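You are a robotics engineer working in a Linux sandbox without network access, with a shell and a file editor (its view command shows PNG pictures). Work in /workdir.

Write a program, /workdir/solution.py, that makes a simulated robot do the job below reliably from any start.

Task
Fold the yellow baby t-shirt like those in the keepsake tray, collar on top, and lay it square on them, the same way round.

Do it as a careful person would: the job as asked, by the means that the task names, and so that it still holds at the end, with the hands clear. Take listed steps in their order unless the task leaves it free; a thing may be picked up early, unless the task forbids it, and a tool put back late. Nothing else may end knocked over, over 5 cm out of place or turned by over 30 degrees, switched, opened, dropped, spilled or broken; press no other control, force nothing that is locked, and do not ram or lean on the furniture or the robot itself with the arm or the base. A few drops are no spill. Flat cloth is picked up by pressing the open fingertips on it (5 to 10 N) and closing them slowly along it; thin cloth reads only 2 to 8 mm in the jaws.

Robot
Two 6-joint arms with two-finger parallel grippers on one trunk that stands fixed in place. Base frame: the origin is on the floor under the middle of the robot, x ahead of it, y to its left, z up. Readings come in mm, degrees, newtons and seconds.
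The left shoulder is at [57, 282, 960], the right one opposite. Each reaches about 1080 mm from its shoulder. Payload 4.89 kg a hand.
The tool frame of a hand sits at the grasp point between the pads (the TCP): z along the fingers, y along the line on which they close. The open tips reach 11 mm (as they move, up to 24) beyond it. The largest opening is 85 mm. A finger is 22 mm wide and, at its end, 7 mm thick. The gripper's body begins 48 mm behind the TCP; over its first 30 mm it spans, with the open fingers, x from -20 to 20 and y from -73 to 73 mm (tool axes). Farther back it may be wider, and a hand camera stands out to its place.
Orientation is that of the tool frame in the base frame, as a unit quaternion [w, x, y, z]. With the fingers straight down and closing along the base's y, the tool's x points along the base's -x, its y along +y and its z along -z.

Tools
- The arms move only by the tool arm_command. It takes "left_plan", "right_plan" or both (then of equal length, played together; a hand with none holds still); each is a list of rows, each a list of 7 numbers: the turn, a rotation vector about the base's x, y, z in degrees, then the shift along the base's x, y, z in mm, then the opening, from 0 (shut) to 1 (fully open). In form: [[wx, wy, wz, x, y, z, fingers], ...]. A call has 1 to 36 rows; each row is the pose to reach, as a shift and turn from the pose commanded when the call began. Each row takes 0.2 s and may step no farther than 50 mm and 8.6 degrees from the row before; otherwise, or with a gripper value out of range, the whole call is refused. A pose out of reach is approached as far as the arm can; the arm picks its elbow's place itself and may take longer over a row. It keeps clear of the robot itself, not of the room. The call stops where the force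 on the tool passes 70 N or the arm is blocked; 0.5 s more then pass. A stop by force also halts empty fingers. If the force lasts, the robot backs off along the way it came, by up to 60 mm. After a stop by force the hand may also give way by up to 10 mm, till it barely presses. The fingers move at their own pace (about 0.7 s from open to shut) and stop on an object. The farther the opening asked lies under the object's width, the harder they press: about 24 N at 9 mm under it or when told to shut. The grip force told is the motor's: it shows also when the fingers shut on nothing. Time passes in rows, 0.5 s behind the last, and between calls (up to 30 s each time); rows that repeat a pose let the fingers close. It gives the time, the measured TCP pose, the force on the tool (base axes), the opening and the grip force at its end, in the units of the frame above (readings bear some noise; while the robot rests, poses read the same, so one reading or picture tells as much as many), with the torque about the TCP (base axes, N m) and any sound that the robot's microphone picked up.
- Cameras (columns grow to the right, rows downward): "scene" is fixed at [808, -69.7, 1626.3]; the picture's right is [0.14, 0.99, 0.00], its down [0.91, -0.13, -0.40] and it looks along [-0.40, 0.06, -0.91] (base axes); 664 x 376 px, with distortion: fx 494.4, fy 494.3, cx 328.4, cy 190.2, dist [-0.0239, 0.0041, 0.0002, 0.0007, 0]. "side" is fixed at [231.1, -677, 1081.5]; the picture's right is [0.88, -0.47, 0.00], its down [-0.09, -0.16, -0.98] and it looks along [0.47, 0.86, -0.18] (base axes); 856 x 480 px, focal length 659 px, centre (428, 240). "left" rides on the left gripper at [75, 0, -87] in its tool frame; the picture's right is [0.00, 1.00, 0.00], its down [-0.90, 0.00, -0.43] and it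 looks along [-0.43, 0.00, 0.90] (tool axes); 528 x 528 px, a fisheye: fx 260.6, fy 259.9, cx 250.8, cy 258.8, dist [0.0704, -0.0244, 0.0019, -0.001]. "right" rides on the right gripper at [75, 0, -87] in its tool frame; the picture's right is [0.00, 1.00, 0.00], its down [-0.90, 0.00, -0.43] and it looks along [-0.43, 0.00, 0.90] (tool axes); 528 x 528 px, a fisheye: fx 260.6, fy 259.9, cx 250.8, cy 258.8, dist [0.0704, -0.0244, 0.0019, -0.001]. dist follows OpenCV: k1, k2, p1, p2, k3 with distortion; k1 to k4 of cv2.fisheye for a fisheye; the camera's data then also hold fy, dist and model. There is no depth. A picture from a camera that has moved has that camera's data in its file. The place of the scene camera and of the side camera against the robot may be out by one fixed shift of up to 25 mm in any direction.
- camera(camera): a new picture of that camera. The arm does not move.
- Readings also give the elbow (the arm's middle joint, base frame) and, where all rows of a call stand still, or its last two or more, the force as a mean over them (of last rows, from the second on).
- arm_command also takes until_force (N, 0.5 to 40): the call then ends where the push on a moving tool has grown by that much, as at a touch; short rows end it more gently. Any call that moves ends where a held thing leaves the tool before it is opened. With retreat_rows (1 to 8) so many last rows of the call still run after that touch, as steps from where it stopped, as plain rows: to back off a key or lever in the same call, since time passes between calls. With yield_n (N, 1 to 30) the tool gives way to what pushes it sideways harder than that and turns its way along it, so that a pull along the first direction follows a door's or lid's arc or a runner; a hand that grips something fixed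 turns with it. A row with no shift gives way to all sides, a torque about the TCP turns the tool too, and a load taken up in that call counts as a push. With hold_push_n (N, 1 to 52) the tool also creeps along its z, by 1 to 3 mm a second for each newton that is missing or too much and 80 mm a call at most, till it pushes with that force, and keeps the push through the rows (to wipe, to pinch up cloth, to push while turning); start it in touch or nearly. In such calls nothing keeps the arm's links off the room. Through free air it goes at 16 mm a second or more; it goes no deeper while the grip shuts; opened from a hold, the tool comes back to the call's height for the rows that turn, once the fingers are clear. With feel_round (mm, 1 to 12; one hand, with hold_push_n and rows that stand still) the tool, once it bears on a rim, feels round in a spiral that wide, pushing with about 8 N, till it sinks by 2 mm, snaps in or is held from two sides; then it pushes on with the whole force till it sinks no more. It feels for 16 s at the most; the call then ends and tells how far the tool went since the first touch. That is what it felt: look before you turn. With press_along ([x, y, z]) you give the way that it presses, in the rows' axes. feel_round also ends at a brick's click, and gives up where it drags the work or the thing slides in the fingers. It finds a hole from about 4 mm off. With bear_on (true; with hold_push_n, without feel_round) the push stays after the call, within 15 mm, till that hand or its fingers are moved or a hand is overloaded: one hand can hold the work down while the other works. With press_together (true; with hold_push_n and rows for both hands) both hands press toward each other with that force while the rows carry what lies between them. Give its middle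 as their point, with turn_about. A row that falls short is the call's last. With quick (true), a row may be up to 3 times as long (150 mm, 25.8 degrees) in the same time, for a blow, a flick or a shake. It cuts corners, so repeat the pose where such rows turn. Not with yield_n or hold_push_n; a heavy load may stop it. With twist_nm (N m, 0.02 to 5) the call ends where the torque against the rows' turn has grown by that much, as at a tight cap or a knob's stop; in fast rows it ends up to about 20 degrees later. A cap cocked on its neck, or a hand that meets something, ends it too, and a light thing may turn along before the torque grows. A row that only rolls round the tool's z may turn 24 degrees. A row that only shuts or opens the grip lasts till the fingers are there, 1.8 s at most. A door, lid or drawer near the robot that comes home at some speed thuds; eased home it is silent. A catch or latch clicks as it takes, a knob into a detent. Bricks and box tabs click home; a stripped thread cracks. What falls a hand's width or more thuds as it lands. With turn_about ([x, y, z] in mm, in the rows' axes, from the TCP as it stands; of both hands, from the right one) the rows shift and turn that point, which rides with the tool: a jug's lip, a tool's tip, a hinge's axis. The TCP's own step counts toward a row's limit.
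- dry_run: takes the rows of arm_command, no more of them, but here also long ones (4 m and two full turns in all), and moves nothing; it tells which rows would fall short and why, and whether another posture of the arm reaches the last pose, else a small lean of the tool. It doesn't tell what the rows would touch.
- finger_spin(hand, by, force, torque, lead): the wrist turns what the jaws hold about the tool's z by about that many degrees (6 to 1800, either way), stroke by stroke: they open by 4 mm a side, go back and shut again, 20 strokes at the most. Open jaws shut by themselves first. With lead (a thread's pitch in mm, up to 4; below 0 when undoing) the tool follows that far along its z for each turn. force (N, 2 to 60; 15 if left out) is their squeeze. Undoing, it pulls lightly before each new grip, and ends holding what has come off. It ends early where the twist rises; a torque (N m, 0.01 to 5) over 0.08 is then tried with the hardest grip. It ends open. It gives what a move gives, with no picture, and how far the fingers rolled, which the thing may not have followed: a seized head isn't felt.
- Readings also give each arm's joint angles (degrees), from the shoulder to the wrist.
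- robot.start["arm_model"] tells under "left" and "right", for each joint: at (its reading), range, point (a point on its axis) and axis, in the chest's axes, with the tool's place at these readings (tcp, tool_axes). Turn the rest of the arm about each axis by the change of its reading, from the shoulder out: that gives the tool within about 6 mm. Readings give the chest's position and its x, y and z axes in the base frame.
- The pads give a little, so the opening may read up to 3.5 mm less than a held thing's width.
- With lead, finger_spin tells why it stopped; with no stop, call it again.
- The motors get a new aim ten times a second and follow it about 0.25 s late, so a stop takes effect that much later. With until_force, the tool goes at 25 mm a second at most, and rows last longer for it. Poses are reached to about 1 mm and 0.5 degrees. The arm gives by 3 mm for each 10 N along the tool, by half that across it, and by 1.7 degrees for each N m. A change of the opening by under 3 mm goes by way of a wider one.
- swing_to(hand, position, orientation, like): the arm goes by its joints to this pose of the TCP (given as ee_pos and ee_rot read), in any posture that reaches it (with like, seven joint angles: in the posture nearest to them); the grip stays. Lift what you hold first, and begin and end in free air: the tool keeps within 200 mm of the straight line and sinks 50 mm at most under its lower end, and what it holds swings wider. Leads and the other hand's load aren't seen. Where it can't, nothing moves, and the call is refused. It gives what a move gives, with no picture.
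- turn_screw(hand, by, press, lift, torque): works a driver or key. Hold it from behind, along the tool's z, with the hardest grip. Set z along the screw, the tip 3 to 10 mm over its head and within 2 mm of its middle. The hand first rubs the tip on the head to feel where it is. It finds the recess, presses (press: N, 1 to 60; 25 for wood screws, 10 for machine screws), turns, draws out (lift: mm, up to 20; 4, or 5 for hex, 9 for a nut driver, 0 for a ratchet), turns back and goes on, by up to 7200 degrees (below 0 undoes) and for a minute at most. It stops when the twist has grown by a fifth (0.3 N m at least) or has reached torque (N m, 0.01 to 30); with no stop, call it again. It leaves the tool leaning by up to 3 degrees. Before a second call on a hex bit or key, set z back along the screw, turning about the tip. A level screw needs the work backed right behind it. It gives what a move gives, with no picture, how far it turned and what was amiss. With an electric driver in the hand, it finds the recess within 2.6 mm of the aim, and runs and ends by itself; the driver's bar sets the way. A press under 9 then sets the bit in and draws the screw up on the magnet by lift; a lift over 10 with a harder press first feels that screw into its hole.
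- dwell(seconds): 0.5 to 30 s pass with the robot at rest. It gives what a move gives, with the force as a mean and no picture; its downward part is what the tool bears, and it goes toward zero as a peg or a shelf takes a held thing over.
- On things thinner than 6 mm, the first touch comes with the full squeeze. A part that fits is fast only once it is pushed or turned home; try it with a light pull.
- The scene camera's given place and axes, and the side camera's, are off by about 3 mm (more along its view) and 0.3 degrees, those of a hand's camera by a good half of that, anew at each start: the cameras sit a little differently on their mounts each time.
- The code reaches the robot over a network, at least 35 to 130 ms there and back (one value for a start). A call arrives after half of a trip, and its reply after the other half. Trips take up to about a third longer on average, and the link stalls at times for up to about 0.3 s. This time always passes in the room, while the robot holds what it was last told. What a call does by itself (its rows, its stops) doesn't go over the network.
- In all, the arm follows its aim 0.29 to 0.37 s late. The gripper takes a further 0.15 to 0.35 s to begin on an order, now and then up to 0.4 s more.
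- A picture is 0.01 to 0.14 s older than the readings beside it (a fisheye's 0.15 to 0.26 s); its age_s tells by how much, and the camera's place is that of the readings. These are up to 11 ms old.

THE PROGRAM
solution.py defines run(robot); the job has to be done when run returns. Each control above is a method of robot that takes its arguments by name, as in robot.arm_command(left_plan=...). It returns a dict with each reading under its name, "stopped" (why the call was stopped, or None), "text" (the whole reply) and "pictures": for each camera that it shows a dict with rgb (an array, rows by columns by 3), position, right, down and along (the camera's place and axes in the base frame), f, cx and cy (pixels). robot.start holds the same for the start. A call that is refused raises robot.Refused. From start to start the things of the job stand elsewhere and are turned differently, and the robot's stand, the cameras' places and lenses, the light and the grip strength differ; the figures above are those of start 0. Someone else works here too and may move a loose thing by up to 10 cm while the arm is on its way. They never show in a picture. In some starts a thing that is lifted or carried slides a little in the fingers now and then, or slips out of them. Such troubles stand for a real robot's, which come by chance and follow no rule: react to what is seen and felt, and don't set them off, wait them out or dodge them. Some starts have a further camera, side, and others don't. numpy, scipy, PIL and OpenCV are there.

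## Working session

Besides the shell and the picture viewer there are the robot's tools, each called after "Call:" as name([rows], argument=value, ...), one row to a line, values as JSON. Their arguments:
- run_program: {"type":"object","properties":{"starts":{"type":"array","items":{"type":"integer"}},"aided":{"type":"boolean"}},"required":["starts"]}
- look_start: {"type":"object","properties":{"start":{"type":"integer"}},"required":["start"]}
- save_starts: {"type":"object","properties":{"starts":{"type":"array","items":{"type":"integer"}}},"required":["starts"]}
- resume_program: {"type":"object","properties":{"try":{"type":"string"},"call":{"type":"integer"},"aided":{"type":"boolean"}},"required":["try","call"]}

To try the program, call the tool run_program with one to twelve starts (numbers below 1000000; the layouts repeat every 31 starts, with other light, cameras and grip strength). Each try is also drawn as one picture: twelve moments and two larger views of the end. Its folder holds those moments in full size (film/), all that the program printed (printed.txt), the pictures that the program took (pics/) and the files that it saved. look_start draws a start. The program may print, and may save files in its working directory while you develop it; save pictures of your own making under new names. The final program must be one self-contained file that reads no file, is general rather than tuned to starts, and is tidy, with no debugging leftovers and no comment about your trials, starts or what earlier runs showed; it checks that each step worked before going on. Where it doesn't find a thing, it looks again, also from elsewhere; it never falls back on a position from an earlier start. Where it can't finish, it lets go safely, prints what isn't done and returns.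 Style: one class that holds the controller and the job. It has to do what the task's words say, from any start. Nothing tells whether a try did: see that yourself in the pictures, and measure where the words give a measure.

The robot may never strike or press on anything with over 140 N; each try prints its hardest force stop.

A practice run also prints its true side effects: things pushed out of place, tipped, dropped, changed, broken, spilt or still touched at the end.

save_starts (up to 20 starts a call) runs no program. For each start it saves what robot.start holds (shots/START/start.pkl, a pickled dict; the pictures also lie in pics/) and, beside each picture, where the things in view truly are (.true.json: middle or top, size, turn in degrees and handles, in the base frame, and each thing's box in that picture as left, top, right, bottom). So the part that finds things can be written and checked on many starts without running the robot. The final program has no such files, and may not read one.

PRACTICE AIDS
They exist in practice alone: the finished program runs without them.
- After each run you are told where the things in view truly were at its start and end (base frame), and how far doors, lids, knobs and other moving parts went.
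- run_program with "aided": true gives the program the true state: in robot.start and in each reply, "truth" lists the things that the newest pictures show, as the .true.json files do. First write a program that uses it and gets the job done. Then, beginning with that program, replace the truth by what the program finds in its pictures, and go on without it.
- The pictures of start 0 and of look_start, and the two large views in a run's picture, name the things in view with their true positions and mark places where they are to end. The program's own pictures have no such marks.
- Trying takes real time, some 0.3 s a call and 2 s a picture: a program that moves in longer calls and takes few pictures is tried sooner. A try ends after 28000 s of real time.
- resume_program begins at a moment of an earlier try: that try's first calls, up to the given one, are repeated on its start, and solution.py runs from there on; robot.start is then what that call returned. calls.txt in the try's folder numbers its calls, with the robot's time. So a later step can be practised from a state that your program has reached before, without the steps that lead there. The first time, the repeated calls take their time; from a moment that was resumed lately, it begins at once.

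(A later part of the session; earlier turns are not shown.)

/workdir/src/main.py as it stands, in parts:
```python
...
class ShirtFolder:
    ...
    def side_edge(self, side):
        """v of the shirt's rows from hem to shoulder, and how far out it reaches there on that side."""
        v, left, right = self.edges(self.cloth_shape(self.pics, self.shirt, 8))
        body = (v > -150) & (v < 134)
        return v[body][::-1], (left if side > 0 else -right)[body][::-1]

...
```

```bash
cd /workdir && wc -l src/main.py solution.py && sed -n 1,340p src/main.py
```

```text
  687 src/main.py
  764 solution.py
 1451 total
"""Fold the yellow baby t-shirt and lay it on the folded tops in the keepsake tray.

Both hands turn the shirt's two sides under, lift the strip by its middle so that it hangs folded in
half, and lay it on the stack with the collar on top. A tray that stands out of the left arm's reach
is drawn nearer for that step and pushed back afterwards.

A frame is (x, y, heading in degrees). In it u runs to the left and v along the heading, which is the
way the collar points. Heights count from the table top. Lengths are in mm.
"""
import cv2
import numpy as np
from scipy.spatial.transform import Rotation


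class ShirtFolder:
    """The controller of both arms and the job that they do."""

    SIDE = {'left': 1, 'right': -1}
    CELL = 2.0                      # size of a pixel in the top views
    FOLD = 72                       # distance of the side folds from the shirt's middle
    TRAY = (99, 109)                # half width and half length of the tray
    RIM, STACK = 25, 44             # heights of the tray's rim and of the stack in it
    # (u, v) of the flat shirt's left half, from the hem to the collar
    HALF_OUTLINE = [(133, -174), (134, 25), (171, 14), (213, 85), (60, 164), (47, 175), (20, 164)]
    # where the hands take a side: the left one at the shoulder, the right one at the hem
    SIDE_GRIPS = {'left': (FOLD - 3, 132), 'right': (FOLD + 2, -145)}
    # v, height over the stack and lean of the hands as they lay the hanging shirt down
    LAYING = [(96, 205, -30), (96, 172, -30), (21, 87, -30), (-38, 32, -32), (-63, 16, -35)]

    def __init__(self, robot):
        self.robot = robot
        self.state = robot.start
        self.grip = {hand: min(1.0, robot.start[hand + '_opening'] / 85) for hand in self.SIDE}
        self.base = {hand: np.add(robot.start['arm_model'][hand]['point'][0], robot.start['chest position'])
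                     for hand in self.SIDE}
        self.yellow = {}            # the shirt's tint in each camera
        self.pics = []              # the last pictures from above the shirt and from above the tray
        self.table = 0.0            # z of the table top
        self.wall = None            # frame on the table's back edge, heading into the wall
        self.shirt = None           # frames of the shirt and the tray as last measured
        self.tray = None
        self.home = None            # where the tray stood before it was pushed
        self.slack = 0.0            # length of cloth bunched up in the strip
        self.folded = set()         # the sides that lie turned under

    # ---- geometry ----

    @staticmethod
    def axes(frame):
        angle = np.radians(frame[2])
        return np.array([-np.sin(angle), np.cos(angle)]), np.array([np.cos(angle), np.sin(angle)])

    @staticmethod
    def agree(frame, other, distance, turn):
        return np.linalg.norm(frame[:2] - other[:2]) < distance and abs(frame[2] - other[2]) < turn

    def shifted(self, frame, u, v, turn=0.0):
        left, ahead = self.axes(frame)
        return np.array([*(frame[:2] + u * left + v * ahead), frame[2] + turn])

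    def along_wall(self, place, distance):
        return place + [*(distance * self.axes(self.wall)[0]), 0]

    def local(self, frame, place):
        """(u, v) of a place in a frame."""
        return np.array(self.axes(frame)) @ (place[:2] - frame[:2])

    def pose(self, frame, u, v, height, spin=0, lean_u=0, lean_v=0, tips=22):
        """TCP pose of a downward tool whose fingertips, so far beyond the TCP, are at (u, v, height).

        The fingers close along u unless they are spun; a lean moves the wrist that way.
        """
        left, ahead = self.axes(frame)
        lean = Rotation.from_rotvec([*(lean_v * left - lean_u * ahead), 0], degrees=True)
        rot = lean * Rotation.from_euler('yz', [180, frame[2] + spin], degrees=True)
        return np.array([*self.shifted(frame, u, v)[:2], self.table + height]) - rot.apply([0, 0, tips]), rot

    def room(self, hand, pose):
        """For a tool pose: how much farther the arm could stretch, and its wrist's distance from the wall.

        The wrist's joints lie 242 behind the TCP and 100 apart, 134 beside the plane of the arm.
        """
        side, axis = self.SIDE[hand], pose[1].apply([0, 0, 1])
        wrist = pose[0] - 242 * axis - self.base[hand]
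        heading = np.arctan2(wrist[1], wrist[0]) + side * np.arcsin(min(1, 134 / np.hypot(*wrist[:2])))
        ahead = np.array([np.cos(heading), np.sin(heading), 0])
        aside = np.cross([0, 0, 1], ahead)
        link = np.cross(axis, aside)
        wrist = wrist - 100 * link / np.linalg.norm(link)
        housing = self.base[hand] + wrist + 182 * side * aside
        clearance = np.inf if self.wall is None else -self.local(self.wall, housing)[1] - 25
        return 817 - np.hypot(wrist @ ahead, wrist[2]), clearance

    def in_reach(self, hand, poses):
        return all(22 < self.room(hand, pose)[0] < 655 for pose in poses)

    # ---- motion ----

    def where(self, hand):
        w, x, y, z = self.state[hand + '_ee_rot']
        return np.array(self.state[hand + '_ee_pos'], float), Rotation.from_quat([x, y, z, w])

    def holds(self, hand):
        return self.grip[hand] == 0 and self.state[hand + '_opening'] > 1.2

    def command(self, rows, **options):
        self.state = self.robot.arm_command(**{hand + '_plan': plan for hand, plan in rows.items()}, **options)
        self.grip.update({hand: plan[-1][6] for hand, plan in rows.items()})

    def fingers(self, hands, openings, **options):
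        self.command({hand: [[0, 0, 0, 0, 0, 0, opening] for opening in openings] for hand in hands}, **options)

    @staticmethod
    def part(ways, start, stop):
        return {hand: way[start:stop] for hand, way in ways.items()}

    def follow(self, ways, grip, step=45, **options):
        """Take the hands together through their poses. Tells whether they arrived."""
        tracks = {hand: [self.where(hand)] for hand in ways}
        for goals in zip(*ways.values()):
            legs = [(track, place - track[-1][0], (rot * track[-1][1].inv()).as_rotvec(degrees=True))
                    for track, (place, rot) in zip(tracks.values(), goals)]
            count = 1 + int(max(max(np.linalg.norm(shift) / step, np.linalg.norm(turn) / 7.5)
                                for _, shift, turn in legs))
            for track, shift, turn in legs:
                place, rot = track[-1]
                track += [(place + share * shift, Rotation.from_rotvec(share * turn, degrees=True) * rot)
                          for share in np.arange(1, count + 1) / count]
        for first in range(1, max(map(len, tracks.values())), 36):
            rows = {}
            for hand, track in tracks.items():
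                origin, facing = self.where(hand)
                rows[hand] = [np.r_[(rot * facing.inv()).as_rotvec(degrees=True), place - origin, grip].tolist()
                              for place, rot in track[first:first + 36]]
            self.command(rows, **options)
            if self.state['stopped'] or not all(self.arrived(hand, track[:first + 36][-1])
                                                for hand, track in tracks.items()):
                return False
        return True

    def arrived(self, hand, pose):
        return np.linalg.norm(self.where(hand)[0] - pose[0]) < 15

    def move(self, ways, grip):
        if not self.follow(ways, grip):
            raise RuntimeError('a hand did not get where it was sent: %s' % (self.state['stopped'] or 'out of reach'))

    def carry(self, ways, step):
        """Move with the cloth in both hands. Tells whether they arrived with it."""
        return self.follow(ways, 0.0, step) and all(map(self.holds, self.SIDE))

    def touch(self, hands, force):
        """Let the open fingertips creep down until they press on the cloth."""
        for _ in range(4):
            self.fingers(hands, [self.grip[hands[0]]] * 5, hold_push_n=force)
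            if all(self.state[hand + '_ft_force'][2] > 1.5 for hand in hands):
                return
        raise RuntimeError('the fingertips found nothing to press on')

    def pinch(self, opening, force):
        """Press on the cloth and close the fingertips along it; a hand that comes up empty tries again."""
        hands = list(self.SIDE)
        for extra in (0, 1, 2):
            push = min(10, force + extra)
            self.touch(hands, push)
            self.fingers(hands, [opening, opening, 0.66 * opening, 0.33 * opening, 0, 0], hold_push_n=push)
            hands = [hand for hand in hands if not self.holds(hand)]
            if not hands:
                return
            self.command({hand: [[0, 0, 0, 0, 0, 10, grip] for grip in (0, 0, opening, opening)] for hand in hands})
        raise RuntimeError('the fingers did not catch the cloth')

    def withdraw(self):
        """Open the fingers, slide them out along their length, and take the hands up and apart."""
        opening = max(0.25, *self.grip.values())
        self.fingers(self.SIDE, [opening] * 3)
        ways = {}
        for hand, side in self.SIDE.items():
            place, rot = self.where(hand)
            back = place - rot.apply([0, 0, 60])
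            above = np.r_[back[:2], max(back[2], self.table + 220)]
            ways[hand] = [(back, rot), (self.along_wall(above, 60 * side), rot)]
        self.follow(ways, opening)

    def let_go(self):
        """Lower what the hands hold until it rests, and take them clear."""
        if any(map(self.holds, self.SIDE)):
            poses = {hand: self.where(hand) for hand in self.SIDE}
            drop = max(0, min(place[2] for place, _ in poses.values()) - self.table - 45)
            self.follow({hand: [(place - [0, 0, drop], rot)] for hand, (place, rot) in poses.items()}, 0.0,
                        until_force=5)
        if self.wall is not None:
            self.withdraw()

    def view_pose(self, hand, frame):
        """A pose from which the hand's camera looks down on a frame, drawn back as far as the arm needs."""
        home = self.local(frame, self.base[hand])
        du, dv = home / np.linalg.norm(home)
        poses = [self.pose(frame, back * du, back * dv - 16, 268, 0, back * du / 5, back * dv / 5 - 10)
                 for back in range(0, 250, 10)]
        return next((pose for pose in poses if self.in_reach(hand, [pose])), poses[-1])

    def look(self, left, right):
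        """Take pictures from above these two frames, or from as near to there as the arms get."""
        self.follow({'left': [self.view_pose('left', left)], 'right': [self.view_pose('right', right)]}, 1.0)
        if self.state['stopped']:
            raise RuntimeError('a hand was stopped: %s' % self.state['stopped'])
        self.pics = [self.picture(hand) for hand in self.SIDE]

    # ---- pictures ----

    def prepare(self, name, pic):
        """Add layers: tint (1 on the shirt, 0 on wood, -0.5 on white), log brightness, and where both are known."""
        rgb = cv2.GaussianBlur(pic['rgb'].astype('f4'), (0, 0), 0.7) + 4
        lit = cv2.erode((rgb.max(2) > 42).astype('u1'), np.ones((3, 3)))
        tint = np.log(rgb[..., 1] / rgb[..., 2])
        core = cv2.erode(lit * (tint > 0.48).astype('u1'), np.ones((7, 7))) > 0
        if core.sum() > 1000:
            self.yellow[name] = float(np.median(tint[core]))
        layers = [1 + (tint - self.yellow.get(name, 0.67)) / 0.4, np.log(rgb[..., 1]), np.ones_like(tint)]
        return dict(pic, layers=np.dstack(layers) * lit[..., None])

    def picture(self, name):
        return self.prepare(name, self.robot.camera(camera=name)['pictures'][name])

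    @staticmethod
    def warp(pic, points):
        """A picture's layers at the places where it shows these points."""
        axes = np.array([pic['right'], pic['down'], pic['along']])
        x, y, z = np.moveaxis((points - pic['position']) @ axes.T, -1, 0)
        k = list(pic.get('dist', [])) + [0] * 4
        if pic.get('model') == 'fisheye':
            off = np.hypot(x, y) + 1e-9
            t = np.arctan2(off, z)
            gain = t * np.polyval([k[3], k[2], k[1], k[0], 1], t * t) / off
            seen = t < 1.35
        else:
            depth = np.maximum(z, 1)
            r2 = (x * x + y * y) / depth ** 2
            gain = np.polyval([k[1], k[0], 1], r2) / depth
            seen = (z > 1) & (r2 < 1.5)
        columns = np.where(seen, pic['f'] * gain * x + pic['cx'], -9).astype('f4')
        rows = np.where(seen, pic.get('fy', pic['f']) * gain * y + pic['cy'], -9).astype('f4')
        return cv2.remap(pic['layers'], columns, rows, cv2.INTER_LINEAR)

    @staticmethod
    def grid(half, cell=CELL):
        """u and v of the pixels of a square top view."""
        steps = cell * np.arange(int(half / cell), -int(half / cell) - 1, -1)
        return np.meshgrid(steps, steps)

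    def top_view(self, pics, frame, height, half, cell=CELL):
        """Tint, brightness and known area of a level plane; the steepest view counts most."""
        (u, v), (left, ahead) = self.grid(half, cell), self.axes(frame)
        plan = frame[:2] + u[..., None] * left + v[..., None] * ahead
        points = np.dstack([plan, np.full(u.shape, self.table + height)])
        total = 0
        for pic in pics:
            rays = (points - pic['position']) ** 2
            total = total + self.warp(pic, points) * (rays[..., 2:] / rays.sum(2, keepdims=True)) ** 3
        known = total[..., 2] > 0.008
        tint, light = (total[..., i] / np.maximum(total[..., 2], 0.008) * known for i in (0, 1))
        return tint.astype('f4'), light.astype('f4'), known

    def cloth_view(self, pics, frame, height, half):
        """1 where the shirt is seen, -1 where bare wood is seen, 0 elsewhere."""
        tint, _, known = self.top_view(pics, frame, height, half)
        return np.clip(4 * tint - 2, -1, 1) * (known & (tint > -0.25))

    def register(self, view, frame, pattern, turns):
        """The frame in which a pattern agrees best with a top view, and the share of it that agrees."""
        size, best = len(pattern), (-np.inf, frame)
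        for turn in turns:
            matrix = cv2.getRotationMatrix2D(((size - 1) / 2,) * 2, float(turn), 1)
            turned = cv2.warpAffine(pattern.astype('f4'), matrix, (size, size))
            scores = cv2.matchTemplate(view.astype('f4'), turned, cv2.TM_CCORR)
            _, score, _, corner = cv2.minMaxLoc(cv2.GaussianBlur(scores, (0, 0), 0.8))
            if score > best[0]:
                best = score, self.shifted(frame, *self.CELL * ((len(view) - size) / 2 - np.array(corner)), turn)
        return best[1], best[0] / np.abs(pattern).sum()

    def bordered(self, mask):
        """Pattern of a shape: 1 on it and -1 in a band around it."""
        return 2.0 * mask - (cv2.distanceTransform((~mask).astype('u1'), cv2.DIST_L2, 3) < 25 / self.CELL)

    def flat_shape(self):
        mask = np.zeros(self.grid(260)[0].shape, 'u1')
        outline = np.array(self.HALF_OUTLINE + [(-u, v) for u, v in self.HALF_OUTLINE[::-1]])
        return cv2.fillPoly(mask, [np.round(16 * (260 - outline) / self.CELL).astype('i4')], 1, shift=4) > 0

    def cloth_shape(self, pics, frame, height):
        """The largest patch of shirt around a frame, as a mask with its holes filled."""
        cloth = (self.cloth_view(pics, frame, height, 260) > 0).astype('u1')
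        cloth = cv2.morphologyEx(cloth, cv2.MORPH_OPEN, np.ones((3, 3)))
        contours = cv2.findContours(cloth, cv2.RETR_EXTERNAL, cv2.CHAIN_APPROX_NONE)[0]
        return cv2.drawContours(0 * cloth, sorted(contours, key=cv2.contourArea)[-1:], -1, 1, -1) > 0

    def edges(self, mask):
        """v, left edge and right edge of each row of a shape, from the collar's end on."""
        u, v = self.grid(260)
        rows = mask.any(1)
        return v[rows, 0], np.where(mask, u, -999).max(1)[rows] + 1, np.where(mask, u, 999).min(1)[rows] - 1

    def stereo_height(self, frame, heights, half, cell):
        """The height at which the pictures agree best on the shirt's outline, and how well they do."""
        scores = []
        for height in heights:
            views = [self.top_view([pic], frame, height, half, cell) for pic in self.pics]
            both = either = 0
            for i, (tint, _, known) in enumerate(views):
                for other, _, other_known in views[:i]:
                    pair = np.clip(2 * np.array([tint, other])[:, known & other_known] - 0.5, 0, 1)
                    both, either = both + pair.min(0).sum(), either + pair.max(0).sum()
            scores.append(both / (either + 2000 / cell ** 2))
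        return heights[int(np.argmax(scores))], max(scores)

    def fit_shirt(self, frame, pattern, turns):
        """Fit a pattern of the shirt to the last pictures, first coarsely and then finely."""
        frame, _ = self.register(self.cloth_view(self.pics, frame, 5, 420), frame, pattern, turns)
        return self.register(self.cloth_view(self.pics, frame, 5, 280), frame, pattern, np.arange(-4, 4.1, 0.5))

    def fit_tray(self, pic, frame, reach=12, turns=np.arange(-2, 2.1, 0.5)):
        """Fit the tray's thin bright rim and pale inside within reach of a frame."""
        u, v = self.grid(180)
        outside = np.maximum(abs(u) - self.TRAY[0], abs(v) - self.TRAY[1])
        rim = (abs(outside) < 2) - 0.5 * (abs(abs(outside + 1) - 6) < 2)
        area = (outside < 0) - 2.0 * ((outside > 0) & (outside < 25))
        tint, light, known = self.top_view([pic], frame, self.RIM, 180 + reach)
        lines = cv2.morphologyEx(light - 0.4 * tint, cv2.MORPH_TOPHAT, np.ones((5, 5)))
        pale = np.clip(-12 * cv2.GaussianBlur(tint, (0, 0), 2) - 2.5, -1, 1)
        view = np.dstack([np.clip(16 * lines - 0.5, 0, 1), pale]) * (known & (tint < 0.5))[..., None]
        return self.register(view, frame, np.dstack([rim, 0.02 * area]), turns)

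    def search_tray(self, pic, frame):
        return self.fit_tray(pic, self.fit_tray(pic, frame, 200, range(-40, 41, 2))[0])

    def fit_box(self, pic, frame, height):
        """Frame, width and length of the folded shirt; it has no size if it is not in view."""
        for _ in range(3):
            v, left, right = self.edges(self.cloth_shape([pic], frame, height))
```

```bash
cd /workdir && sed -n 340,700p src/main.py
```

```text
            v, left, right = self.edges(self.cloth_shape([pic], frame, height))
            if len(v) < 30:
                return frame, 0, 0
            body = slice(len(v) // 6, len(v) - len(v) // 12)
            slope, offset = np.polyfit(v[body], (left + right)[body] / 2, 1)
            middle = (v[0] + v[-1]) / 2
            frame = self.shifted(frame, offset + slope * middle, middle, np.degrees(np.arctan(slope)))
        return frame, left.max() - right.min(), v[0] - v[-1] + self.CELL

    # ---- finding things ----

    def find_shirt(self):
        """Find the flat shirt and, roughly, the height of the table, if need be from several places."""
        self.pics = [self.prepare(name, pic) for name, pic in self.robot.start['pictures'].items() if name != 'side']
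        ahead = np.array([650.0, 0, 0])
        level = max(self.where(hand)[0][2] for hand in self.SIDE)
        for spots in (None, (250, -250), (550, 100), (-100, -550)):
            self.table = 0.0
            if spots:
                self.follow({hand: [self.pose(ahead, u, -120, level, lean_v=-10)]
                             for hand, u in zip(self.SIDE, spots)}, 1.0)
                self.pics = [self.picture(name) for name in ('left', 'right', 'scene')]
            height, agreement = self.stereo_height(ahead, np.arange(500, 950, 10), 720, 10)
            cloth = self.top_view(self.pics, ahead, height, 720, 10)[0] > 0.5
            if agreement > 0.4 and cloth.sum() > 300:
                self.table = height - 3.0
                rough = self.shifted(ahead, *(np.median(axis[cloth]) for axis in self.grid(720, 10)))
                self.look(rough, self.shifted(rough, -380, 0))
                self.table += self.stereo_height(rough, np.arange(-24, 31, 2), 320, 4)[0] - 3
                self.shirt, agreement = self.fit_shirt(rough, self.bordered(self.flat_shape()), range(-180, 180, 6))
                if agreement > 0.7:
                    return
        raise RuntimeError('no shirt was found lying flat')

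    def survey(self, place_more=lambda: True):
        """Look at shirt and tray from above, if need be from several places, until all is placed."""
        for u, v in ((0, 0), (40, -80), (-110, 0), (100, 30)):
            spot = self.shifted(self.tray, u, v)
            gap = max(0, 260 - self.local(self.tray, self.shirt)[0])
            self.look(self.shifted(self.shirt, u + gap, v), spot)
            tray, agreement = self.search_tray(self.pics[1], spot)
            if agreement > 0.2:
                self.tray = tray
                if self.agree(tray, spot, 160, 38) and place_more():
                    return
        raise RuntimeError('the shirt or the tray was not seen lying as it should')

    def place_wall(self):
        """Place the line behind the shirt where the wooden table meets the pale wall."""
        frame = self.shifted(self.shirt, 0, 290)
        tint, _, known = self.top_view(self.pics, frame, 0, 420)
        u, v = self.grid(260)
        edge = -np.sign(v) * (abs(v) < 30) * (abs(u) < 250)
        wall, agreement = self.register(np.clip(8 * tint + 2, -1, 1) * known, frame, edge, range(-30, 31))
        if agreement > 0.6:
            self.wall = wall
        return agreement > 0.6

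    def place_by_half(self, side):
        """Place the shirt by the outline of one half, whatever the other looks like."""
        outward = side * self.grid(260)[0]
        shape = self.flat_shape() & ((outward < self.FOLD) | (side not in self.folded))
        shirt, agreement = self.fit_shirt(self.shirt, self.bordered(shape) * (outward > -30), range(-32, 33, 4))
        if agreement > 0.6:
            self.shirt = shirt
        return agreement > 0.6

    def place_strip(self):
        """Place the shirt with both its sides turned under."""
        strip, width, length = self.fit_box(self.pics[0], self.shirt, 12)
        neat = 115 < width < 195 and 255 < length < 385
        if neat:
            self.shirt, self.slack = strip, max(0, 335 - length)
        return neat

    def shirt_has_moved(self, height):
        """Whether the hands, close above the shirt, see it elsewhere than it was measured."""
        pattern = self.bordered(self.cloth_shape(self.pics, self.shirt, height))
        view = self.cloth_view([self.picture(hand) for hand in self.SIDE], self.shirt, height, 380)
        return not self.agree(self.register(view, self.shirt, pattern, range(-15, 16, 5))[0], self.shirt, 16, 7)

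    def tray_has_moved(self):
        """Whether the right hand, close above the tray, sees it elsewhere. If so it is placed there.

        Wood grain can pass for a rim that is hidden, so the new place has to fit clearly better than the old.
        """
        pic = self.picture('right')
        tray, agreement = self.search_tray(pic, self.tray)
        moved = agreement > max(0.2, self.fit_tray(pic, self.tray)[1] + 0.05)
        if moved:
            self.tray = tray
        return moved

    # ---- checks ----

    def side_edge(self, side):
        """v of the shirt's rows from hem to shoulder, and how far out it reaches there on that side."""
        v, left, right = self.edges(self.cloth_shape(self.pics, self.shirt, 8))
        body = (v > -150) & (v < 134)
        return v[body][::-1], (left if side > 0 else -right)[body][::-1]

    def lies_under(self, side):
        """Whether the shirt ends on that side in a straight fold at the right place."""
        _, edge = self.side_edge(side)
        return np.sum((edge > self.FOLD - 36) & (edge < self.FOLD + 25)) * self.CELL > 260

    def check_stack(self):
        """The collar's ribs must not be on the near half of the stack, since the shirt's collar will lie far."""
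        _, light, known = self.top_view(self.pics[1:], self.tray, self.STACK, 90)
        u, v = self.grid(90)
        detail = abs(cv2.GaussianBlur(light, (0, 0), 0.8) - cv2.GaussianBlur(light, (0, 0), 3))
        detail *= cv2.erode(known.astype('u1'), np.ones((21, 21))) * (abs(u) < 45)
        near, far = (detail[abs(v - middle) < 18].sum() for middle in (-38, 38))
        if near > 2 * far > 0:
            raise RuntimeError('the tops in the tray lie the other way round')

    def check_packet(self):
        """The shirt must match the stack, with the star of its chest showing on the half away from the collar."""
        height = self.STACK + 20
        packet, width, length = self.fit_box(self.pics[1], self.tray, height)
        if not (125 < width < 200 and 145 < length < 215):
            raise RuntimeError('what lies on the stack measures %.0f by %.0f mm' % (width, length))
        if not self.agree(packet, self.tray, 22, 12):
            raise RuntimeError('the shirt does not lie square on the stack')
        tint, _, known = self.top_view(self.pics[1:], packet, height, 60)
        if np.mean((known & (tint < 0.3))[self.grid(60)[1] < 0]) < 0.08:
            raise RuntimeError('the collar end does not lie on top')

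    # ---- turning the sides under ----

    def side_poses(self, hand, side, spot, way):
        """Poses of a hand that holds a side at this spot, for a way of (outward, height, tilt, drag).

        It leans along the fold as far as reach and wall demand. There are no poses if no lean will do.
        """
        for lean in sorted(range(-30, 31, 2), key=abs):
            poses = [self.pose(self.along_wall(self.shirt, drag), side * (spot[0] + outward), spot[1], height,
                               lean_u=side * tilt * (hand == 'right'), lean_v=lean)
                     for outward, height, tilt, drag in way]
            if all(self.room(hand, pose)[1] > 10 for pose in poses) and self.in_reach(hand, poses):
                return poses
        return []

    def plan_side(self, side, shake_out):
        """Both hands' ways for one side, and how far they drag the shirt to the left.

        The left side is dragged until there is room for the tray and the left hand reaches the other side.
        To shake the other side out, the shirt is lifted until all of it hangs.
        """
        edge = self.side_edge(side)
        spots = {hand: (min(u, np.interp(v, *edge) - 12), v) for hand, (u, v) in self.SIDE_GRIPS.items()}
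        gap = self.local(self.wall, self.shirt)[0] - self.local(self.wall, self.working_place())[0]
        for drag in max(25, 240 - gap) + np.arange(0, 130, 10) if side > 0 else [0]:
            other_side = self.pose(self.along_wall(self.shirt, drag), -98, 132, 68, lean_v=-12)
            if side > 0 and not self.in_reach('left', [other_side]):
                continue
            back = max(0, 120 - 0.6 * drag)
            lifting = [(0, 148, 0, 0), (0, 53, 0, 0), (0, 14, 0, 0), (-10, 28, 0, 0), (-0.45 * back, 93, 0, 0)]
            hanging = [(-back - 150, 290, 0, 0)] if shake_out else []
            laying = [(-back, 138, 9, 0), (15 - back, 118, 21, 0), (58 - back, 63, 30, 0), (93 - back, 28, 30, 0),
                      (0, 13, 30, drag), (22, 68, 30, drag), (15, 148, 0, drag)]
            ways = {hand: self.side_poses(hand, side, spot, lifting + laying) for hand, spot in spots.items()}
            for hand, way in ways.items():
                way[len(lifting):len(lifting)] = self.side_poses(hand, side, spots[hand], hanging)
            if all(len(way) == len(lifting + hanging + laying) for way in ways.values()):
                return ways, drag
        raise RuntimeError('the hands have no room to fold the side')

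    def turn_under(self, side, shake_out):
        """Lift a side by its fold line so that it hangs, and lay the shirt down on it."""
        for looks_left in (2, 1, 0):
            ways, drag = self.plan_side(side, shake_out)
            self.move(self.part(ways, 0, 2), 0.35)
            if not (looks_left and self.shirt_has_moved(6)):
                break
            self.move(self.part(ways, 0, 1), 0.35)
            self.survey(lambda: self.place_by_half(side))
        self.move(self.part(ways, 2, 3), 0.35)
        self.pinch(0.35, 7)
        error = self.where('right')[0][2] - 26.3 - self.table       # shut on cloth, the TCP stands that high
        self.table += error
        ways = {hand: [(place + [0, 0, error], rot) for place, rot in way] for hand, way in ways.items()}
        if not self.carry(self.part(ways, 3, -2), 22):
            self.follow(self.part(ways, -3, -2), 0.0, 22)
        self.fingers(self.SIDE, [0.25] * 3)
        self.move(self.part(ways, -2, None), 0.25)
        self.shirt = self.along_wall(self.shirt, drag)

    def fold_sides(self):
        """Turn the sides under in turn. One that comes out badly is shaken out from the other and done again."""
        side, neat = 1, True
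        for _ in range(6):
            self.turn_under(side, shake_out=not neat)
            self.survey(lambda: self.place_by_half(-side))
            neat = self.lies_under(side)
            self.folded = self.folded | {side} if neat else self.folded - {side}
            if len(self.folded) == 2:
                return
            side = -side
        raise RuntimeError('the sides did not stay under')

    # ---- moving the tray ----

    def reaches_over(self, tray):
        return self.in_reach('left', self.laying_ways(tray)['left'])

    def working_place(self):
        """The nearest place along the wall where the left hand reaches over the tray with some room to spare."""
        for distance in range(0, 400, 10):
            place = self.along_wall(self.tray, distance)
            if self.reaches_over(self.shifted(place, -10, 0)):
                return place
        raise RuntimeError('the tray cannot be brought within reach of both hands')

    def push_tray(self, goal, wary):
        """Slide the tray sideways with the right hand's open fingertips against its outer wall.

        A wary hand looks once more from close by, and leaves a tray alone that is no longer where it was.
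        """
        tray, side = self.tray, -np.sign(self.local(self.tray, goal)[0])

        def pose(frame, gap, height):
            return self.pose(frame, side * (self.TRAY[0] + 15 + gap), offset, height, 90, 30, tips=0)

        for offset in (0, -8, -16, -24):
            if self.in_reach('right', [pose(tray, 20, 75)]):
                break
        aside = self.view_pose('left', self.along_wall(goal if side < 0 else tray, 470))
        self.move({'left': [aside], 'right': [pose(tray, 20 * side, 190)]}, 1.0)
        if wary and self.tray_has_moved():
            return
        if self.home is None:
            self.home = tray
        self.move({'right': [pose(tray, 20, 75)]}, 1.0)
        if self.follow({'right': [pose(tray, 20, 22)]}, 1.0, until_force=8):
            self.follow({'right': [pose(tray, 0, 22), pose(goal, 0, 22)]}, 1.0, until_force=20)
            self.tray = goal
        place, rot = self.where('right')
        free = self.along_wall(place, 12 * side)
        self.move({'right': [(free, rot), (free + [0, 0, 60], rot), pose(self.tray, 20 * side, 190)]}, 1.0)

    def return_tray(self):
        """Push the tray back to where it stood."""
        for tries in range(4):
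            if abs(self.local(self.tray, self.home)[0]) < 14:
                break
            self.push_tray(self.home, wary=tries < 2)
            self.survey()
        if not self.agree(self.tray, self.home, 35, 15):
            raise RuntimeError('it stands %.0f mm from its place' % np.linalg.norm((self.tray - self.home)[:2]))

    # ---- laying the shirt on the stack ----

    def middle_ways(self, frame, way, apart=48):
        """Poses of both hands across the strip for a way of (v, height, lean). Near the trunk they lean less."""
        ways = {hand: [] for hand in self.SIDE}
        for hand, side in self.SIDE.items():
            for v, height, wanted in way:
                for lean in range(wanted, 16):
                    place, rot = self.pose(frame, apart * side, v, height, -90 * side, 6 + 7 * side, lean)
                    if (place - rot.apply([0, 0, 242]))[0] > 340:
                        break
                ways[hand].append((place, rot))
        return ways

    def laying_ways(self, tray):
        """Bunched cloth ends up behind the fingertips, so these stop that much sooner."""
        end = self.LAYING[-1][0] + 0.7 * self.slack
        return self.middle_ways(tray, [(max(v, end), self.STACK + height, lean) for v, height, lean in self.LAYING])

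    def lift_strip(self, wary):
        """Lift the strip by its middle, so that it hangs folded in half. Tells whether it does.

        The hem's half is left a little longer, for the collar to rest on.
        """
        above = self.middle_ways(self.shirt, [(13, 168, 0)], apart=108)
        ways = self.middle_ways(self.shirt, [(13, 68, 0), (13, 16, 0), (13, 180, -10), (19, 245, -30)])
        self.move({hand: above[hand] + ways[hand][:1] for hand in self.SIDE}, 0.65)
        if not (wary and self.shirt_has_moved(12)):
            self.move(self.part(ways, 1, 2), 0.65)
            self.pinch(0.65, 9)
            if self.carry(self.part(ways, 2, None), 30):
                return True
            self.follow(self.part(ways, 1, 2), 0.0, 30)
        self.withdraw()
        return False

    def lay_down(self):
        """Carry the hanging shirt over the stack and draw it down onto it, the collar's half uppermost."""
        held = self.carry(self.part(self.laying_ways(self.tray), 0, 1), 30)
        if held and self.tray_has_moved():
            if not self.reaches_over(self.tray):
                raise RuntimeError('the tray was moved out of reach')
            held = self.carry(self.part(self.laying_ways(self.tray), 0, 1), 30)
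        if not held:
            raise RuntimeError('the shirt did not get over the tray in both hands')
        if self.carry(self.part(self.laying_ways(self.tray), 1, None), 20):
            self.withdraw()
        else:
            self.let_go()
        self.survey()
        self.check_packet()

    def stack_shirt(self):
        """Bring the tray within reach and lay the strip on the stack, measuring anew after each try."""
        if not self.place_strip():
            self.survey(self.place_strip)
        for tries in range(7):
            if not self.reaches_over(self.tray):
                self.push_tray(self.working_place(), wary=tries < 3)
            else:
                self.check_stack()
                if self.lift_strip(wary=tries < 4):
                    self.lay_down()
                    return
            self.survey(self.place_strip)
        raise RuntimeError('the shirt could not be lifted with the tray in reach')

    # ---- the job ----

    def find_things(self):
        """Find the shirt, then search for the tray, beginning to the shirt's right."""
        self.find_shirt()
        self.tray = self.shifted(self.shirt, -380, 0)
        self.survey(lambda: self.place_wall() and self.place_by_half(1))

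    def attempt(self, steps):
        """Run named steps in order. At one that fails, let go and print what is left. Tells whether all worked."""
        for number, (_, step) in enumerate(steps):
            try:
                step()
            except (RuntimeError, self.robot.Refused) as trouble:
                print('Not done: %s (%s).' % (', '.join(name for name, _ in steps[number:]), trouble))
                self.let_go()
                return False
        return True

    def run(self):
        stacked = self.attempt([('finding the shirt and the tray', self.find_things),
                                ('folding the sides under', self.fold_sides),
                                ('laying the shirt square on the stack', self.stack_shirt)])
        returned = self.home is None or self.attempt([('putting the tray back', self.return_tray)])
        if stacked and returned and self.attempt([('leaving the shirt square on the stack', self.check_packet)]):
            print('The shirt lies folded on the stack.')


def run(robot):
    ShirtFolder(robot).run()
```

```bash
cd /workdir && python3 - <<'EOF'
p='src/main.py'
s=open(p).read()
old="""        edge = self.side_edge(side)
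        spots = {hand"""
new="""        edge = self.side_edge(side)
        if not edge[0].size:
            raise RuntimeError('the side to be folded is not in view')
        spots = {hand"""
assert s.count(old)==1
open(p,'w').write(s.replace(old,new))
EOF
cp src/main.py solution.py && python3 -m py_compile solution.py && tail -5 solution.py && awk 'length>120' solution.py | wc -l && grep -n "open(\|imwrite\|imread\|truth" solution.py; md5sum solution.py; python3 -c "print([(s,s%31) for s in range(3007,3038)])"
```

```text
            print('The shirt lies folded on the stack.')


def run(robot):
    ShirtFolder(robot).run()
0
0fb440d6a6ebb72f6cbf0e84e232f985  solution.py
[(3007, 0), (3008, 1), (3009, 2), (3010, 3), (3011, 4), (3012, 5), (3013, 6), (3014, 7), (3015, 8), (3016, 9), (3017, 10), (3018, 11), (3019, 12), (3020, 13), (3021, 14), (3022, 15), (3023, 16), (3024, 17), (3025, 18), (3026, 19), (3027, 20), (3028, 21), (3029, 22), (3030, 23), (3031, 24), (3032, 25), (3033, 26), (3034, 27), (3035, 28), (3036, 29), (3037, 30)]
```

Call:
run_program(starts=[3007,3008,3009,3010,3011,3012,3013,3014,3015,3016,3017,3018])

```text
start 3007: the program ran to its end; ended at 124 s after 64 calls; force stops 0; side effects: none; picture: runs/023_start3007/film.png
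truly, at the start (base frame, mm): yellow baby t-shirt middle [641.0, 64.0, 742.0], its own corners (two of the hem, then the upper outer ends) [[418.0, 24.0, 742.0], [614.0, -161.0, 744.0], [853.0, -15.0, 743.0], [549.0, 271.0, 743.0]], the middle of its top edge [751.0, 181.0, 742.0], 100% lying open; folded cream baby top middle [877.0, -264.0, 774.0], turned -34.0 degrees; folded blue baby top middle [876.0, -254.0, 754.0], turned -36.0 degrees; cream keepsake tray middle [877.0, -259.0, 752.0], turned -35.0 degrees
truly, at the end (base frame, mm): yellow baby t-shirt middle [875.0, -260.0, 798.0], its own corners (two of the hem, then the upper outer ends) [[912.0, -164.0, 792.0], [955.0, -205.0, 792.0], [858.0, -242.0, 798.0], [919.0, -277.0, 795.0]], the middle of its top edge [918.0, -195.0, 803.0], 27% lying open; folded cream baby top middle [878.0, -262.0, 774.0], turned -35.0 degrees; folded blue baby top middle [877.0, -252.0, 754.0], turned -36.0 degrees; cream keepsake tray middle [878.0, -257.0, 752.0], turned -36.0 degrees; green twine spool middle [1184.0, -244.0, 765.0], turned 135.0 degrees
The shirt lies folded on the stack.

start 3008: the program ran to its end; ended at 64 s after 33 calls; force stops 0; side effects: none; picture: runs/023_start3008/film.png
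truly, at the start (base frame, mm): yellow baby t-shirt middle [689.0, 26.0, 742.0], its own corners (two of the hem, then the upper outer ends) [[464.0, 8.0, 742.0], [641.0, -195.0, 744.0], [893.0, -74.0, 743.0], [618.0, 241.0, 743.0]], the middle of its top edge [811.0, 131.0, 742.0], 100% lying open
truly, at the end (base frame, mm): yellow baby t-shirt middle [672.0, 44.0, 748.0], its own corners (two of the hem, then the upper outer ends) [[516.0, -47.0, 742.0], [566.0, -103.0, 741.0], [718.0, 114.0, 745.0], [758.0, 69.0, 741.0]], the middle of its top edge [790.0, 146.0, 742.0], 52% lying open; folded cream baby top middle [961.0, -249.0, 774.0], turned -49.0 degrees; folded blue baby top middle [967.0, -248.0, 754.0], turned -50.0 degrees; cream keepsake tray middle [963.0, -245.0, 752.0], turned -50.0 degrees; green twine spool middle [1220.0, -279.0, 765.0], turned 135.0 degrees
Not done: laying the shirt square on the stack (a hand did not get where it was sent: out of reach).

start 3009: the program ran to its end; ended at 133 s after 63 calls; force stops 0; side effects: none; picture: runs/023_start3009/film.png
truly, at the start (base frame, mm): yellow baby t-shirt middle [634.0, 122.0, 742.0], its own corners (two of the hem, then the upper outer ends) [[407.0, 121.0, 742.0], [569.0, -94.0, 744.0], [829.0, 8.0, 743.0], [578.0, 342.0, 743.0]], the middle of its top edge [762.0, 219.0, 742.0], 100% lying open
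truly, at the end (base frame, mm): yellow baby t-shirt middle [890.0, -169.0, 799.0], its own corners (two of the hem, then the upper outer ends) [[908.0, -57.0, 793.0], [991.0, -155.0, 798.0], [882.0, -134.0, 803.0], [931.0, -186.0, 800.0]], the middle of its top edge [946.0, -110.0, 794.0], 27% lying open; folded cream baby top middle [901.0, -166.0, 774.0], turned -45.0 degrees; folded blue baby top middle [904.0, -162.0, 754.0], turned -46.0 degrees; cream keepsake tray middle [901.0, -161.0, 752.0], turned -45.0 degrees; green twine spool middle [1184.0, -173.0, 765.0], turned 135.0 degrees
The shirt lies folded on the stack.

start 3010: the program ran to its end; ended at 129 s after 63 calls; force stops 0; side effects: none; picture: runs/023_start3010/film.png
truly, at the start (base frame, mm): yellow baby t-shirt middle [688.0, -11.0, 742.0], its own corners (two of the hem, then the upper outer ends) [[462.0, -5.0, 742.0], [616.0, -226.0, 744.0], [880.0, -132.0, 743.0], [640.0, 210.0, 743.0]], the middle of its top edge [820.0, 81.0, 742.0], 100% lying open
truly, at the end (base frame, mm): yellow baby t-shirt middle [957.0, -248.0, 798.0], its own corners (two of the hem, then the upper outer ends) [[1009.0, -160.0, 794.0], [1063.0, -233.0, 793.0], [960.0, -219.0, 794.0], [992.0, -234.0, 792.0]], the middle of its top edge [1023.0, -205.0, 805.0], 28% lying open; folded cream baby top middle [962.0, -247.0, 774.0], turned -55.0 degrees; folded blue baby top middle [971.0, -249.0, 754.0], turned -56.0 degrees; cream keepsake tray middle [964.0, -243.0, 752.0], turned -55.0 degrees; green twine spool middle [1220.0, -279.0, 765.0], turned 135.0 degrees
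The shirt lies folded on the stack.

start 3011: the program ran to its end; ended at 135 s after 67 calls; force stops 0; side effects: none; picture: runs/023_start3011/film.png
truly, at the start (base frame, mm): yellow baby t-shirt middle [659.0, 58.0, 742.0], its own corners (two of the hem, then the upper outer ends) [[452.0, -36.0, 742.0], [688.0, -167.0, 744.0], [884.0, 32.0, 743.0], [519.0, 236.0, 743.0]], the middle of its top edge [737.0, 198.0, 742.0], 100% lying open; folded cream baby top middle [869.0, -265.0, 774.0], turned -55.0 degrees; folded blue baby top middle [878.0, -267.0, 754.0], turned -56.0 degrees; cream keepsake tray middle [871.0, -261.0, 752.0], turned -55.0 degrees
truly, at the end (base frame, mm): yellow baby t-shirt middle [863.0, -268.0, 798.0], its own corners (two of the hem, then the upper outer ends) [[920.0, -174.0, 788.0], [971.0, -252.0, 807.0], [855.0, -242.0, 798.0], [905.0, -313.0, 797.0]], the middle of its top edge [922.0, -216.0, 792.0], 27% lying open; folded cream baby top middle [868.0, -268.0, 774.0], turned -55.0 degrees; folded blue baby top middle [877.0, -270.0, 754.0], turned -56.0 degrees; cream keepsake tray middle [870.0, -263.0, 752.0], turned -56.0 degrees; green twine spool middle [1184.0, -244.0, 765.0], turned 135.0 degrees
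The shirt lies folded on the stack.

start 3012: the program ran to its end; ended at 126 s after 64 calls; force stops 0; side effects: none; picture: runs/023_start3012/film.png
truly, at the start (base frame, mm): yellow baby t-shirt middle [577.0, 72.0, 742.0], its own corners (two of the hem, then the upper outer ends) [[354.0, 29.0, 742.0], [552.0, -153.0, 744.0], [790.0, -5.0, 743.0], [482.0, 278.0, 743.0]], the middle of its top edge [686.0, 190.0, 742.0], 100% lying open; folded cream baby top middle [839.0, -223.0, 774.0], turned -37.0 degrees; folded blue baby top middle [839.0, -213.0, 754.0], turned -38.0 degrees; cream keepsake tray middle [839.0, -218.0, 752.0], turned -38.0 degrees
truly, at the end (base frame, mm): yellow baby t-shirt middle [833.0, -222.0, 799.0], its own corners (two of the hem, then the upper outer ends) [[862.0, -115.0, 789.0], [907.0, -177.0, 790.0], [817.0, -201.0, 796.0], [888.0, -236.0, 802.0]], the middle of its top edge [877.0, -154.0, 798.0], 26% lying open; folded cream baby top middle [840.0, -223.0, 774.0], turned -36.0 degrees; folded blue baby top middle [840.0, -213.0, 754.0], turned -38.0 degrees; cream keepsake tray middle [840.0, -218.0, 752.0], turned -37.0 degrees; green twine spool middle [1149.0, -209.0, 765.0], turned 135.0 degrees
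The shirt lies folded on the stack.

start 3013: the program ran to its end; ended at 121 s after 64 calls; force stops 0; side effects: none; picture: runs/023_start3013/film.png
truly, at the start (base frame, mm): yellow baby t-shirt middle [664.0, 136.0, 742.0], its own corners (two of the hem, then the upper outer ends) [[438.0, 124.0, 742.0], [609.0, -84.0, 744.0], [865.0, 31.0, 743.0], [598.0, 353.0, 743.0]], the middle of its top edge [788.0, 238.0, 742.0], 100% lying open
truly, at the end (base frame, mm): yellow baby t-shirt middle [891.0, -148.0, 798.0], its own corners (two of the hem, then the upper outer ends) [[934.0, -51.0, 790.0], [993.0, -118.0, 796.0], [882.0, -128.0, 796.0], [935.0, -184.0, 795.0]], the middle of its top edge [949.0, -91.0, 795.0], 27% lying open; folded cream baby top middle [894.0, -148.0, 774.0], turned -46.0 degrees; folded blue baby top middle [898.0, -145.0, 754.0], turned -47.0 degrees; cream keepsake tray middle [895.0, -144.0, 752.0], turned -47.0 degrees; green twine spool middle [1220.0, -138.0, 765.0], turned 135.0 degrees
The shirt lies folded on the stack.

start 3014: the program ran to its end; ended at 124 s after 64 calls; force stops 0; side effects: none; picture: runs/023_start3014/film.png
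truly, at the start (base frame, mm): yellow baby t-shirt middle [618.0, 17.0, 742.0], its own corners (two of the hem, then the upper outer ends) [[395.0, -24.0, 742.0], [591.0, -208.0, 744.0], [830.0, -62.0, 743.0], [525.0, 224.0, 743.0]], the middle of its top edge [728.0, 134.0, 742.0], 100% lying open; folded cream baby top middle [860.0, -268.0, 774.0], turned -55.0 degrees; folded blue baby top middle [869.0, -270.0, 754.0], turned -56.0 degrees; cream keepsake tray middle [861.0, -264.0, 752.0], turned -56.0 degrees
truly, at the end (base frame, mm): yellow baby t-shirt middle [854.0, -270.0, 798.0], its own corners (two of the hem, then the upper outer ends) [[913.0, -177.0, 789.0], [963.0, -275.0, 797.0], [847.0, -251.0, 801.0], [889.0, -312.0, 796.0]], the middle of its top edge [920.0, -224.0, 799.0], 27% lying open; folded cream baby top middle [859.0, -268.0, 774.0], turned -55.0 degrees; folded blue baby top middle [867.0, -270.0, 754.0], turned -56.0 degrees; cream keepsake tray middle [860.0, -263.0, 752.0], turned -55.0 degrees; green twine spool middle [1184.0, -244.0, 765.0], turned 135.0 degrees
The shirt lies folded on the stack.

start 3015: the program ran to its end; ended at 135 s after 64 calls; force stops 0; side effects: none; picture: runs/023_start3015/film.png
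truly, at the start (base frame, mm): yellow baby t-shirt middle [531.0, -350.0, 742.0], its own corners (two of the hem, then the upper outer ends) [[348.0, -217.0, 742.0], [350.0, -486.0, 744.0], [620.0, -558.0, 743.0], [617.0, -140.0, 743.0]], the middle of its top edge [691.0, -349.0, 742.0], 100% lying open; folded cream baby top middle [415.0, -719.0, 774.0], turned -86.0 degrees; folded blue baby top middle [423.0, -716.0, 754.0], turned -88.0 degrees; cream keepsake tray middle [419.0, -716.0, 752.0], turned -87.0 degrees; green twine spool middle [665.0, -910.0, 765.0], turned 90.0 degrees
truly, at the end (base frame, mm): yellow baby t-shirt middle [409.0, -714.0, 797.0], its own corners (two of the hem, then the upper outer ends) [[516.0, -653.0, 790.0], [505.0, -761.0, 796.0], [416.0, -697.0, 795.0], [418.0, -777.0, 796.0]], the middle of its top edge [490.0, -705.0, 794.0], 26% lying open; folded cream baby top middle [417.0, -719.0, 774.0], turned -87.0 degrees; folded blue baby top middle [424.0, -717.0, 754.0], turned -88.0 degrees; cream keepsake tray middle [420.0, -717.0, 752.0], turned -88.0 degrees; green twine spool middle [665.0, -910.0, 765.0], turned 90.0 degrees
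The shirt lies folded on the stack.

start 3016: the program ran to its end; ended at 135 s after 64 calls; force stops 0; side effects: none; picture: runs/023_start3016/film.png
truly, at the start (base frame, mm): yellow baby t-shirt middle [694.0, -42.0, 742.0], its own corners (two of the hem, then the upper outer ends) [[475.0, -99.0, 742.0], [685.0, -268.0, 744.0], [912.0, -105.0, 743.0], [587.0, 158.0, 743.0]], the middle of its top edge [796.0, 83.0, 742.0], 100% lying open; folded cream baby top middle [960.0, -298.0, 774.0], turned -43.0 degrees
truly, at the end (base frame, mm): yellow baby t-shirt middle [958.0, -305.0, 798.0], its own corners (two of the hem, then the upper outer ends) [[996.0, -204.0, 796.0], [1042.0, -262.0, 792.0], [945.0, -281.0, 797.0], [1004.0, -332.0, 800.0]], the middle of its top edge [1012.0, -245.0, 798.0], 26% lying open; folded cream baby top middle [964.0, -301.0, 774.0], turned -42.0 degrees; folded blue baby top middle [967.0, -294.0, 754.0], turned -43.0 degrees; cream keepsake tray middle [964.0, -296.0, 752.0], turned -43.0 degrees; green twine spool middle [1255.0, -315.0, 765.0], turned 135.0 degrees
The shirt lies folded on the stack.

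start 3017: the program ran to its end; ended at 114 s after 63 calls; force stops 0; side effects: none; picture: runs/023_start3017/film.png
truly, at the start (base frame, mm): yellow baby t-shirt middle [592.0, 102.0, 742.0], its own corners (two of the hem, then the upper outer ends) [[366.0, 113.0, 742.0], [515.0, -111.0, 744.0], [781.0, -24.0, 743.0], [549.0, 324.0, 743.0]], the middle of its top edge [726.0, 191.0, 742.0], 100% lying open; folded cream baby top middle [837.0, -239.0, 774.0], turned -43.0 degrees; folded blue baby top middle [841.0, -233.0, 754.0], turned -44.0 degrees; cream keepsake tray middle [838.0, -235.0, 752.0], turned -44.0 degrees
truly, at the end (base frame, mm): yellow baby t-shirt middle [833.0, -243.0, 798.0], its own corners (two of the hem, then the upper outer ends) [[872.0, -145.0, 794.0], [925.0, -205.0, 792.0], [821.0, -222.0, 796.0], [874.0, -254.0, 795.0]], the middle of its top edge [889.0, -187.0, 796.0], 28% lying open; folded cream baby top middle [839.0, -241.0, 774.0], turned -43.0 degrees; folded blue baby top middle [843.0, -235.0, 754.0], turned -44.0 degrees; cream keepsake tray middle [840.0, -237.0, 752.0], turned -43.0 degrees; green twine spool middle [1149.0, -209.0, 765.0], turned 135.0 degrees
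The shirt lies folded on the stack.

start 3018: the program ran to its end; ended at 139 s after 64 calls; force stops 0; side effects: none; picture: runs/023_start3018/film.png
truly, at the start (base frame, mm): yellow baby t-shirt middle [696.0, 11.0, 742.0], its own corners (two of the hem, then the upper outer ends) [[471.0, -19.0, 742.0], [658.0, -212.0, 744.0], [904.0, -78.0, 743.0], [613.0, 222.0, 743.0]], the middle of its top edge [811.0, 123.0, 742.0], 100% lying open; folded cream baby top middle [950.0, -242.0, 774.0], turned -37.0 degrees; folded blue baby top middle [950.0, -233.0, 754.0], turned -39.0 degrees; cream keepsake tray middle [950.0, -237.0, 752.0], turned -38.0 degrees
truly, at the end (base frame, mm): yellow baby t-shirt middle [949.0, -241.0, 800.0], its own corners (two of the hem, then the upper outer ends) [[982.0, -145.0, 788.0], [1030.0, -188.0, 794.0], [969.0, -242.0, 808.0], [939.0, -242.0, 805.0]], the middle of its top edge [1003.0, -180.0, 802.0], 24% lying open; folded cream baby top middle [950.0, -242.0, 774.0], turned -38.0 degrees; folded blue baby top middle [950.0, -233.0, 754.0], turned -39.0 degrees; cream keepsake tray middle [950.0, -237.0, 752.0], turned -38.0 degrees; green twine spool middle [1255.0, -244.0, 765.0], turned 135.0 degrees
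The shirt lies folded on the stack.
```

```bash
cd /workdir && ls runs/023_start3008 runs/023_start3008/pics runs/023_start3008/film; cut -c1-420 runs/023_start3008/calls.txt | tail -22; cat runs/023_start3008/printed.txt
```

```text
runs/023_start3008:
calls.txt
film
film.png
pics
printed.txt
solution.py

runs/023_start3008/film:
00_0s.png
01_8s.png
02_13s.png
03_19s.png
04_26s.png
05_31s.png
06_37s.png
07_46s.png
08_53s.png
09_59s.png
10_64s.png
11_64s.png

runs/023_start3008/pics:
000_left.json
000_left.png
000_right.json
000_right.png
000_scene.json
000_scene.png
000_side.json
000_side.png
002_left.json
002_left.png
003_right.json
003_right.png
006_left.json
006_left.png
007_right.json
007_right.png
010_left.json
010_left.png
011_right.json
011_right.png
022_left.json
022_left.png
023_right.json
023_right.png
025_left.json
025_left.png
026_right.json
026_right.png
038_left.json
038_left.png
039_right.json
039_right.png
12 19.4 s arm_command
13 24.3 s arm_command
14 26.2 s arm_command
15 28.2 s arm_command
16 31.3 s arm_command
17 31.4 s camera
18 31.6 s camera
19 35.7 s arm_command
20 35.8 s camera
21 36.0 s camera
22 37.1 s arm_command
23 38.8 s arm_command
24 46.1 s arm_command
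25 51.0 s arm_command
26 52.7 s arm_command
27 55.7 s arm_command
28 59.0 s arm_command
29 59.1 s camera
30 59.3 s camera
31 62.0 s arm_command
32 63.3 s arm_command
33 64.2 s arm_command
Not done: laying the shirt square on the stack (a hand did not get where it was sent: out of reach).
```

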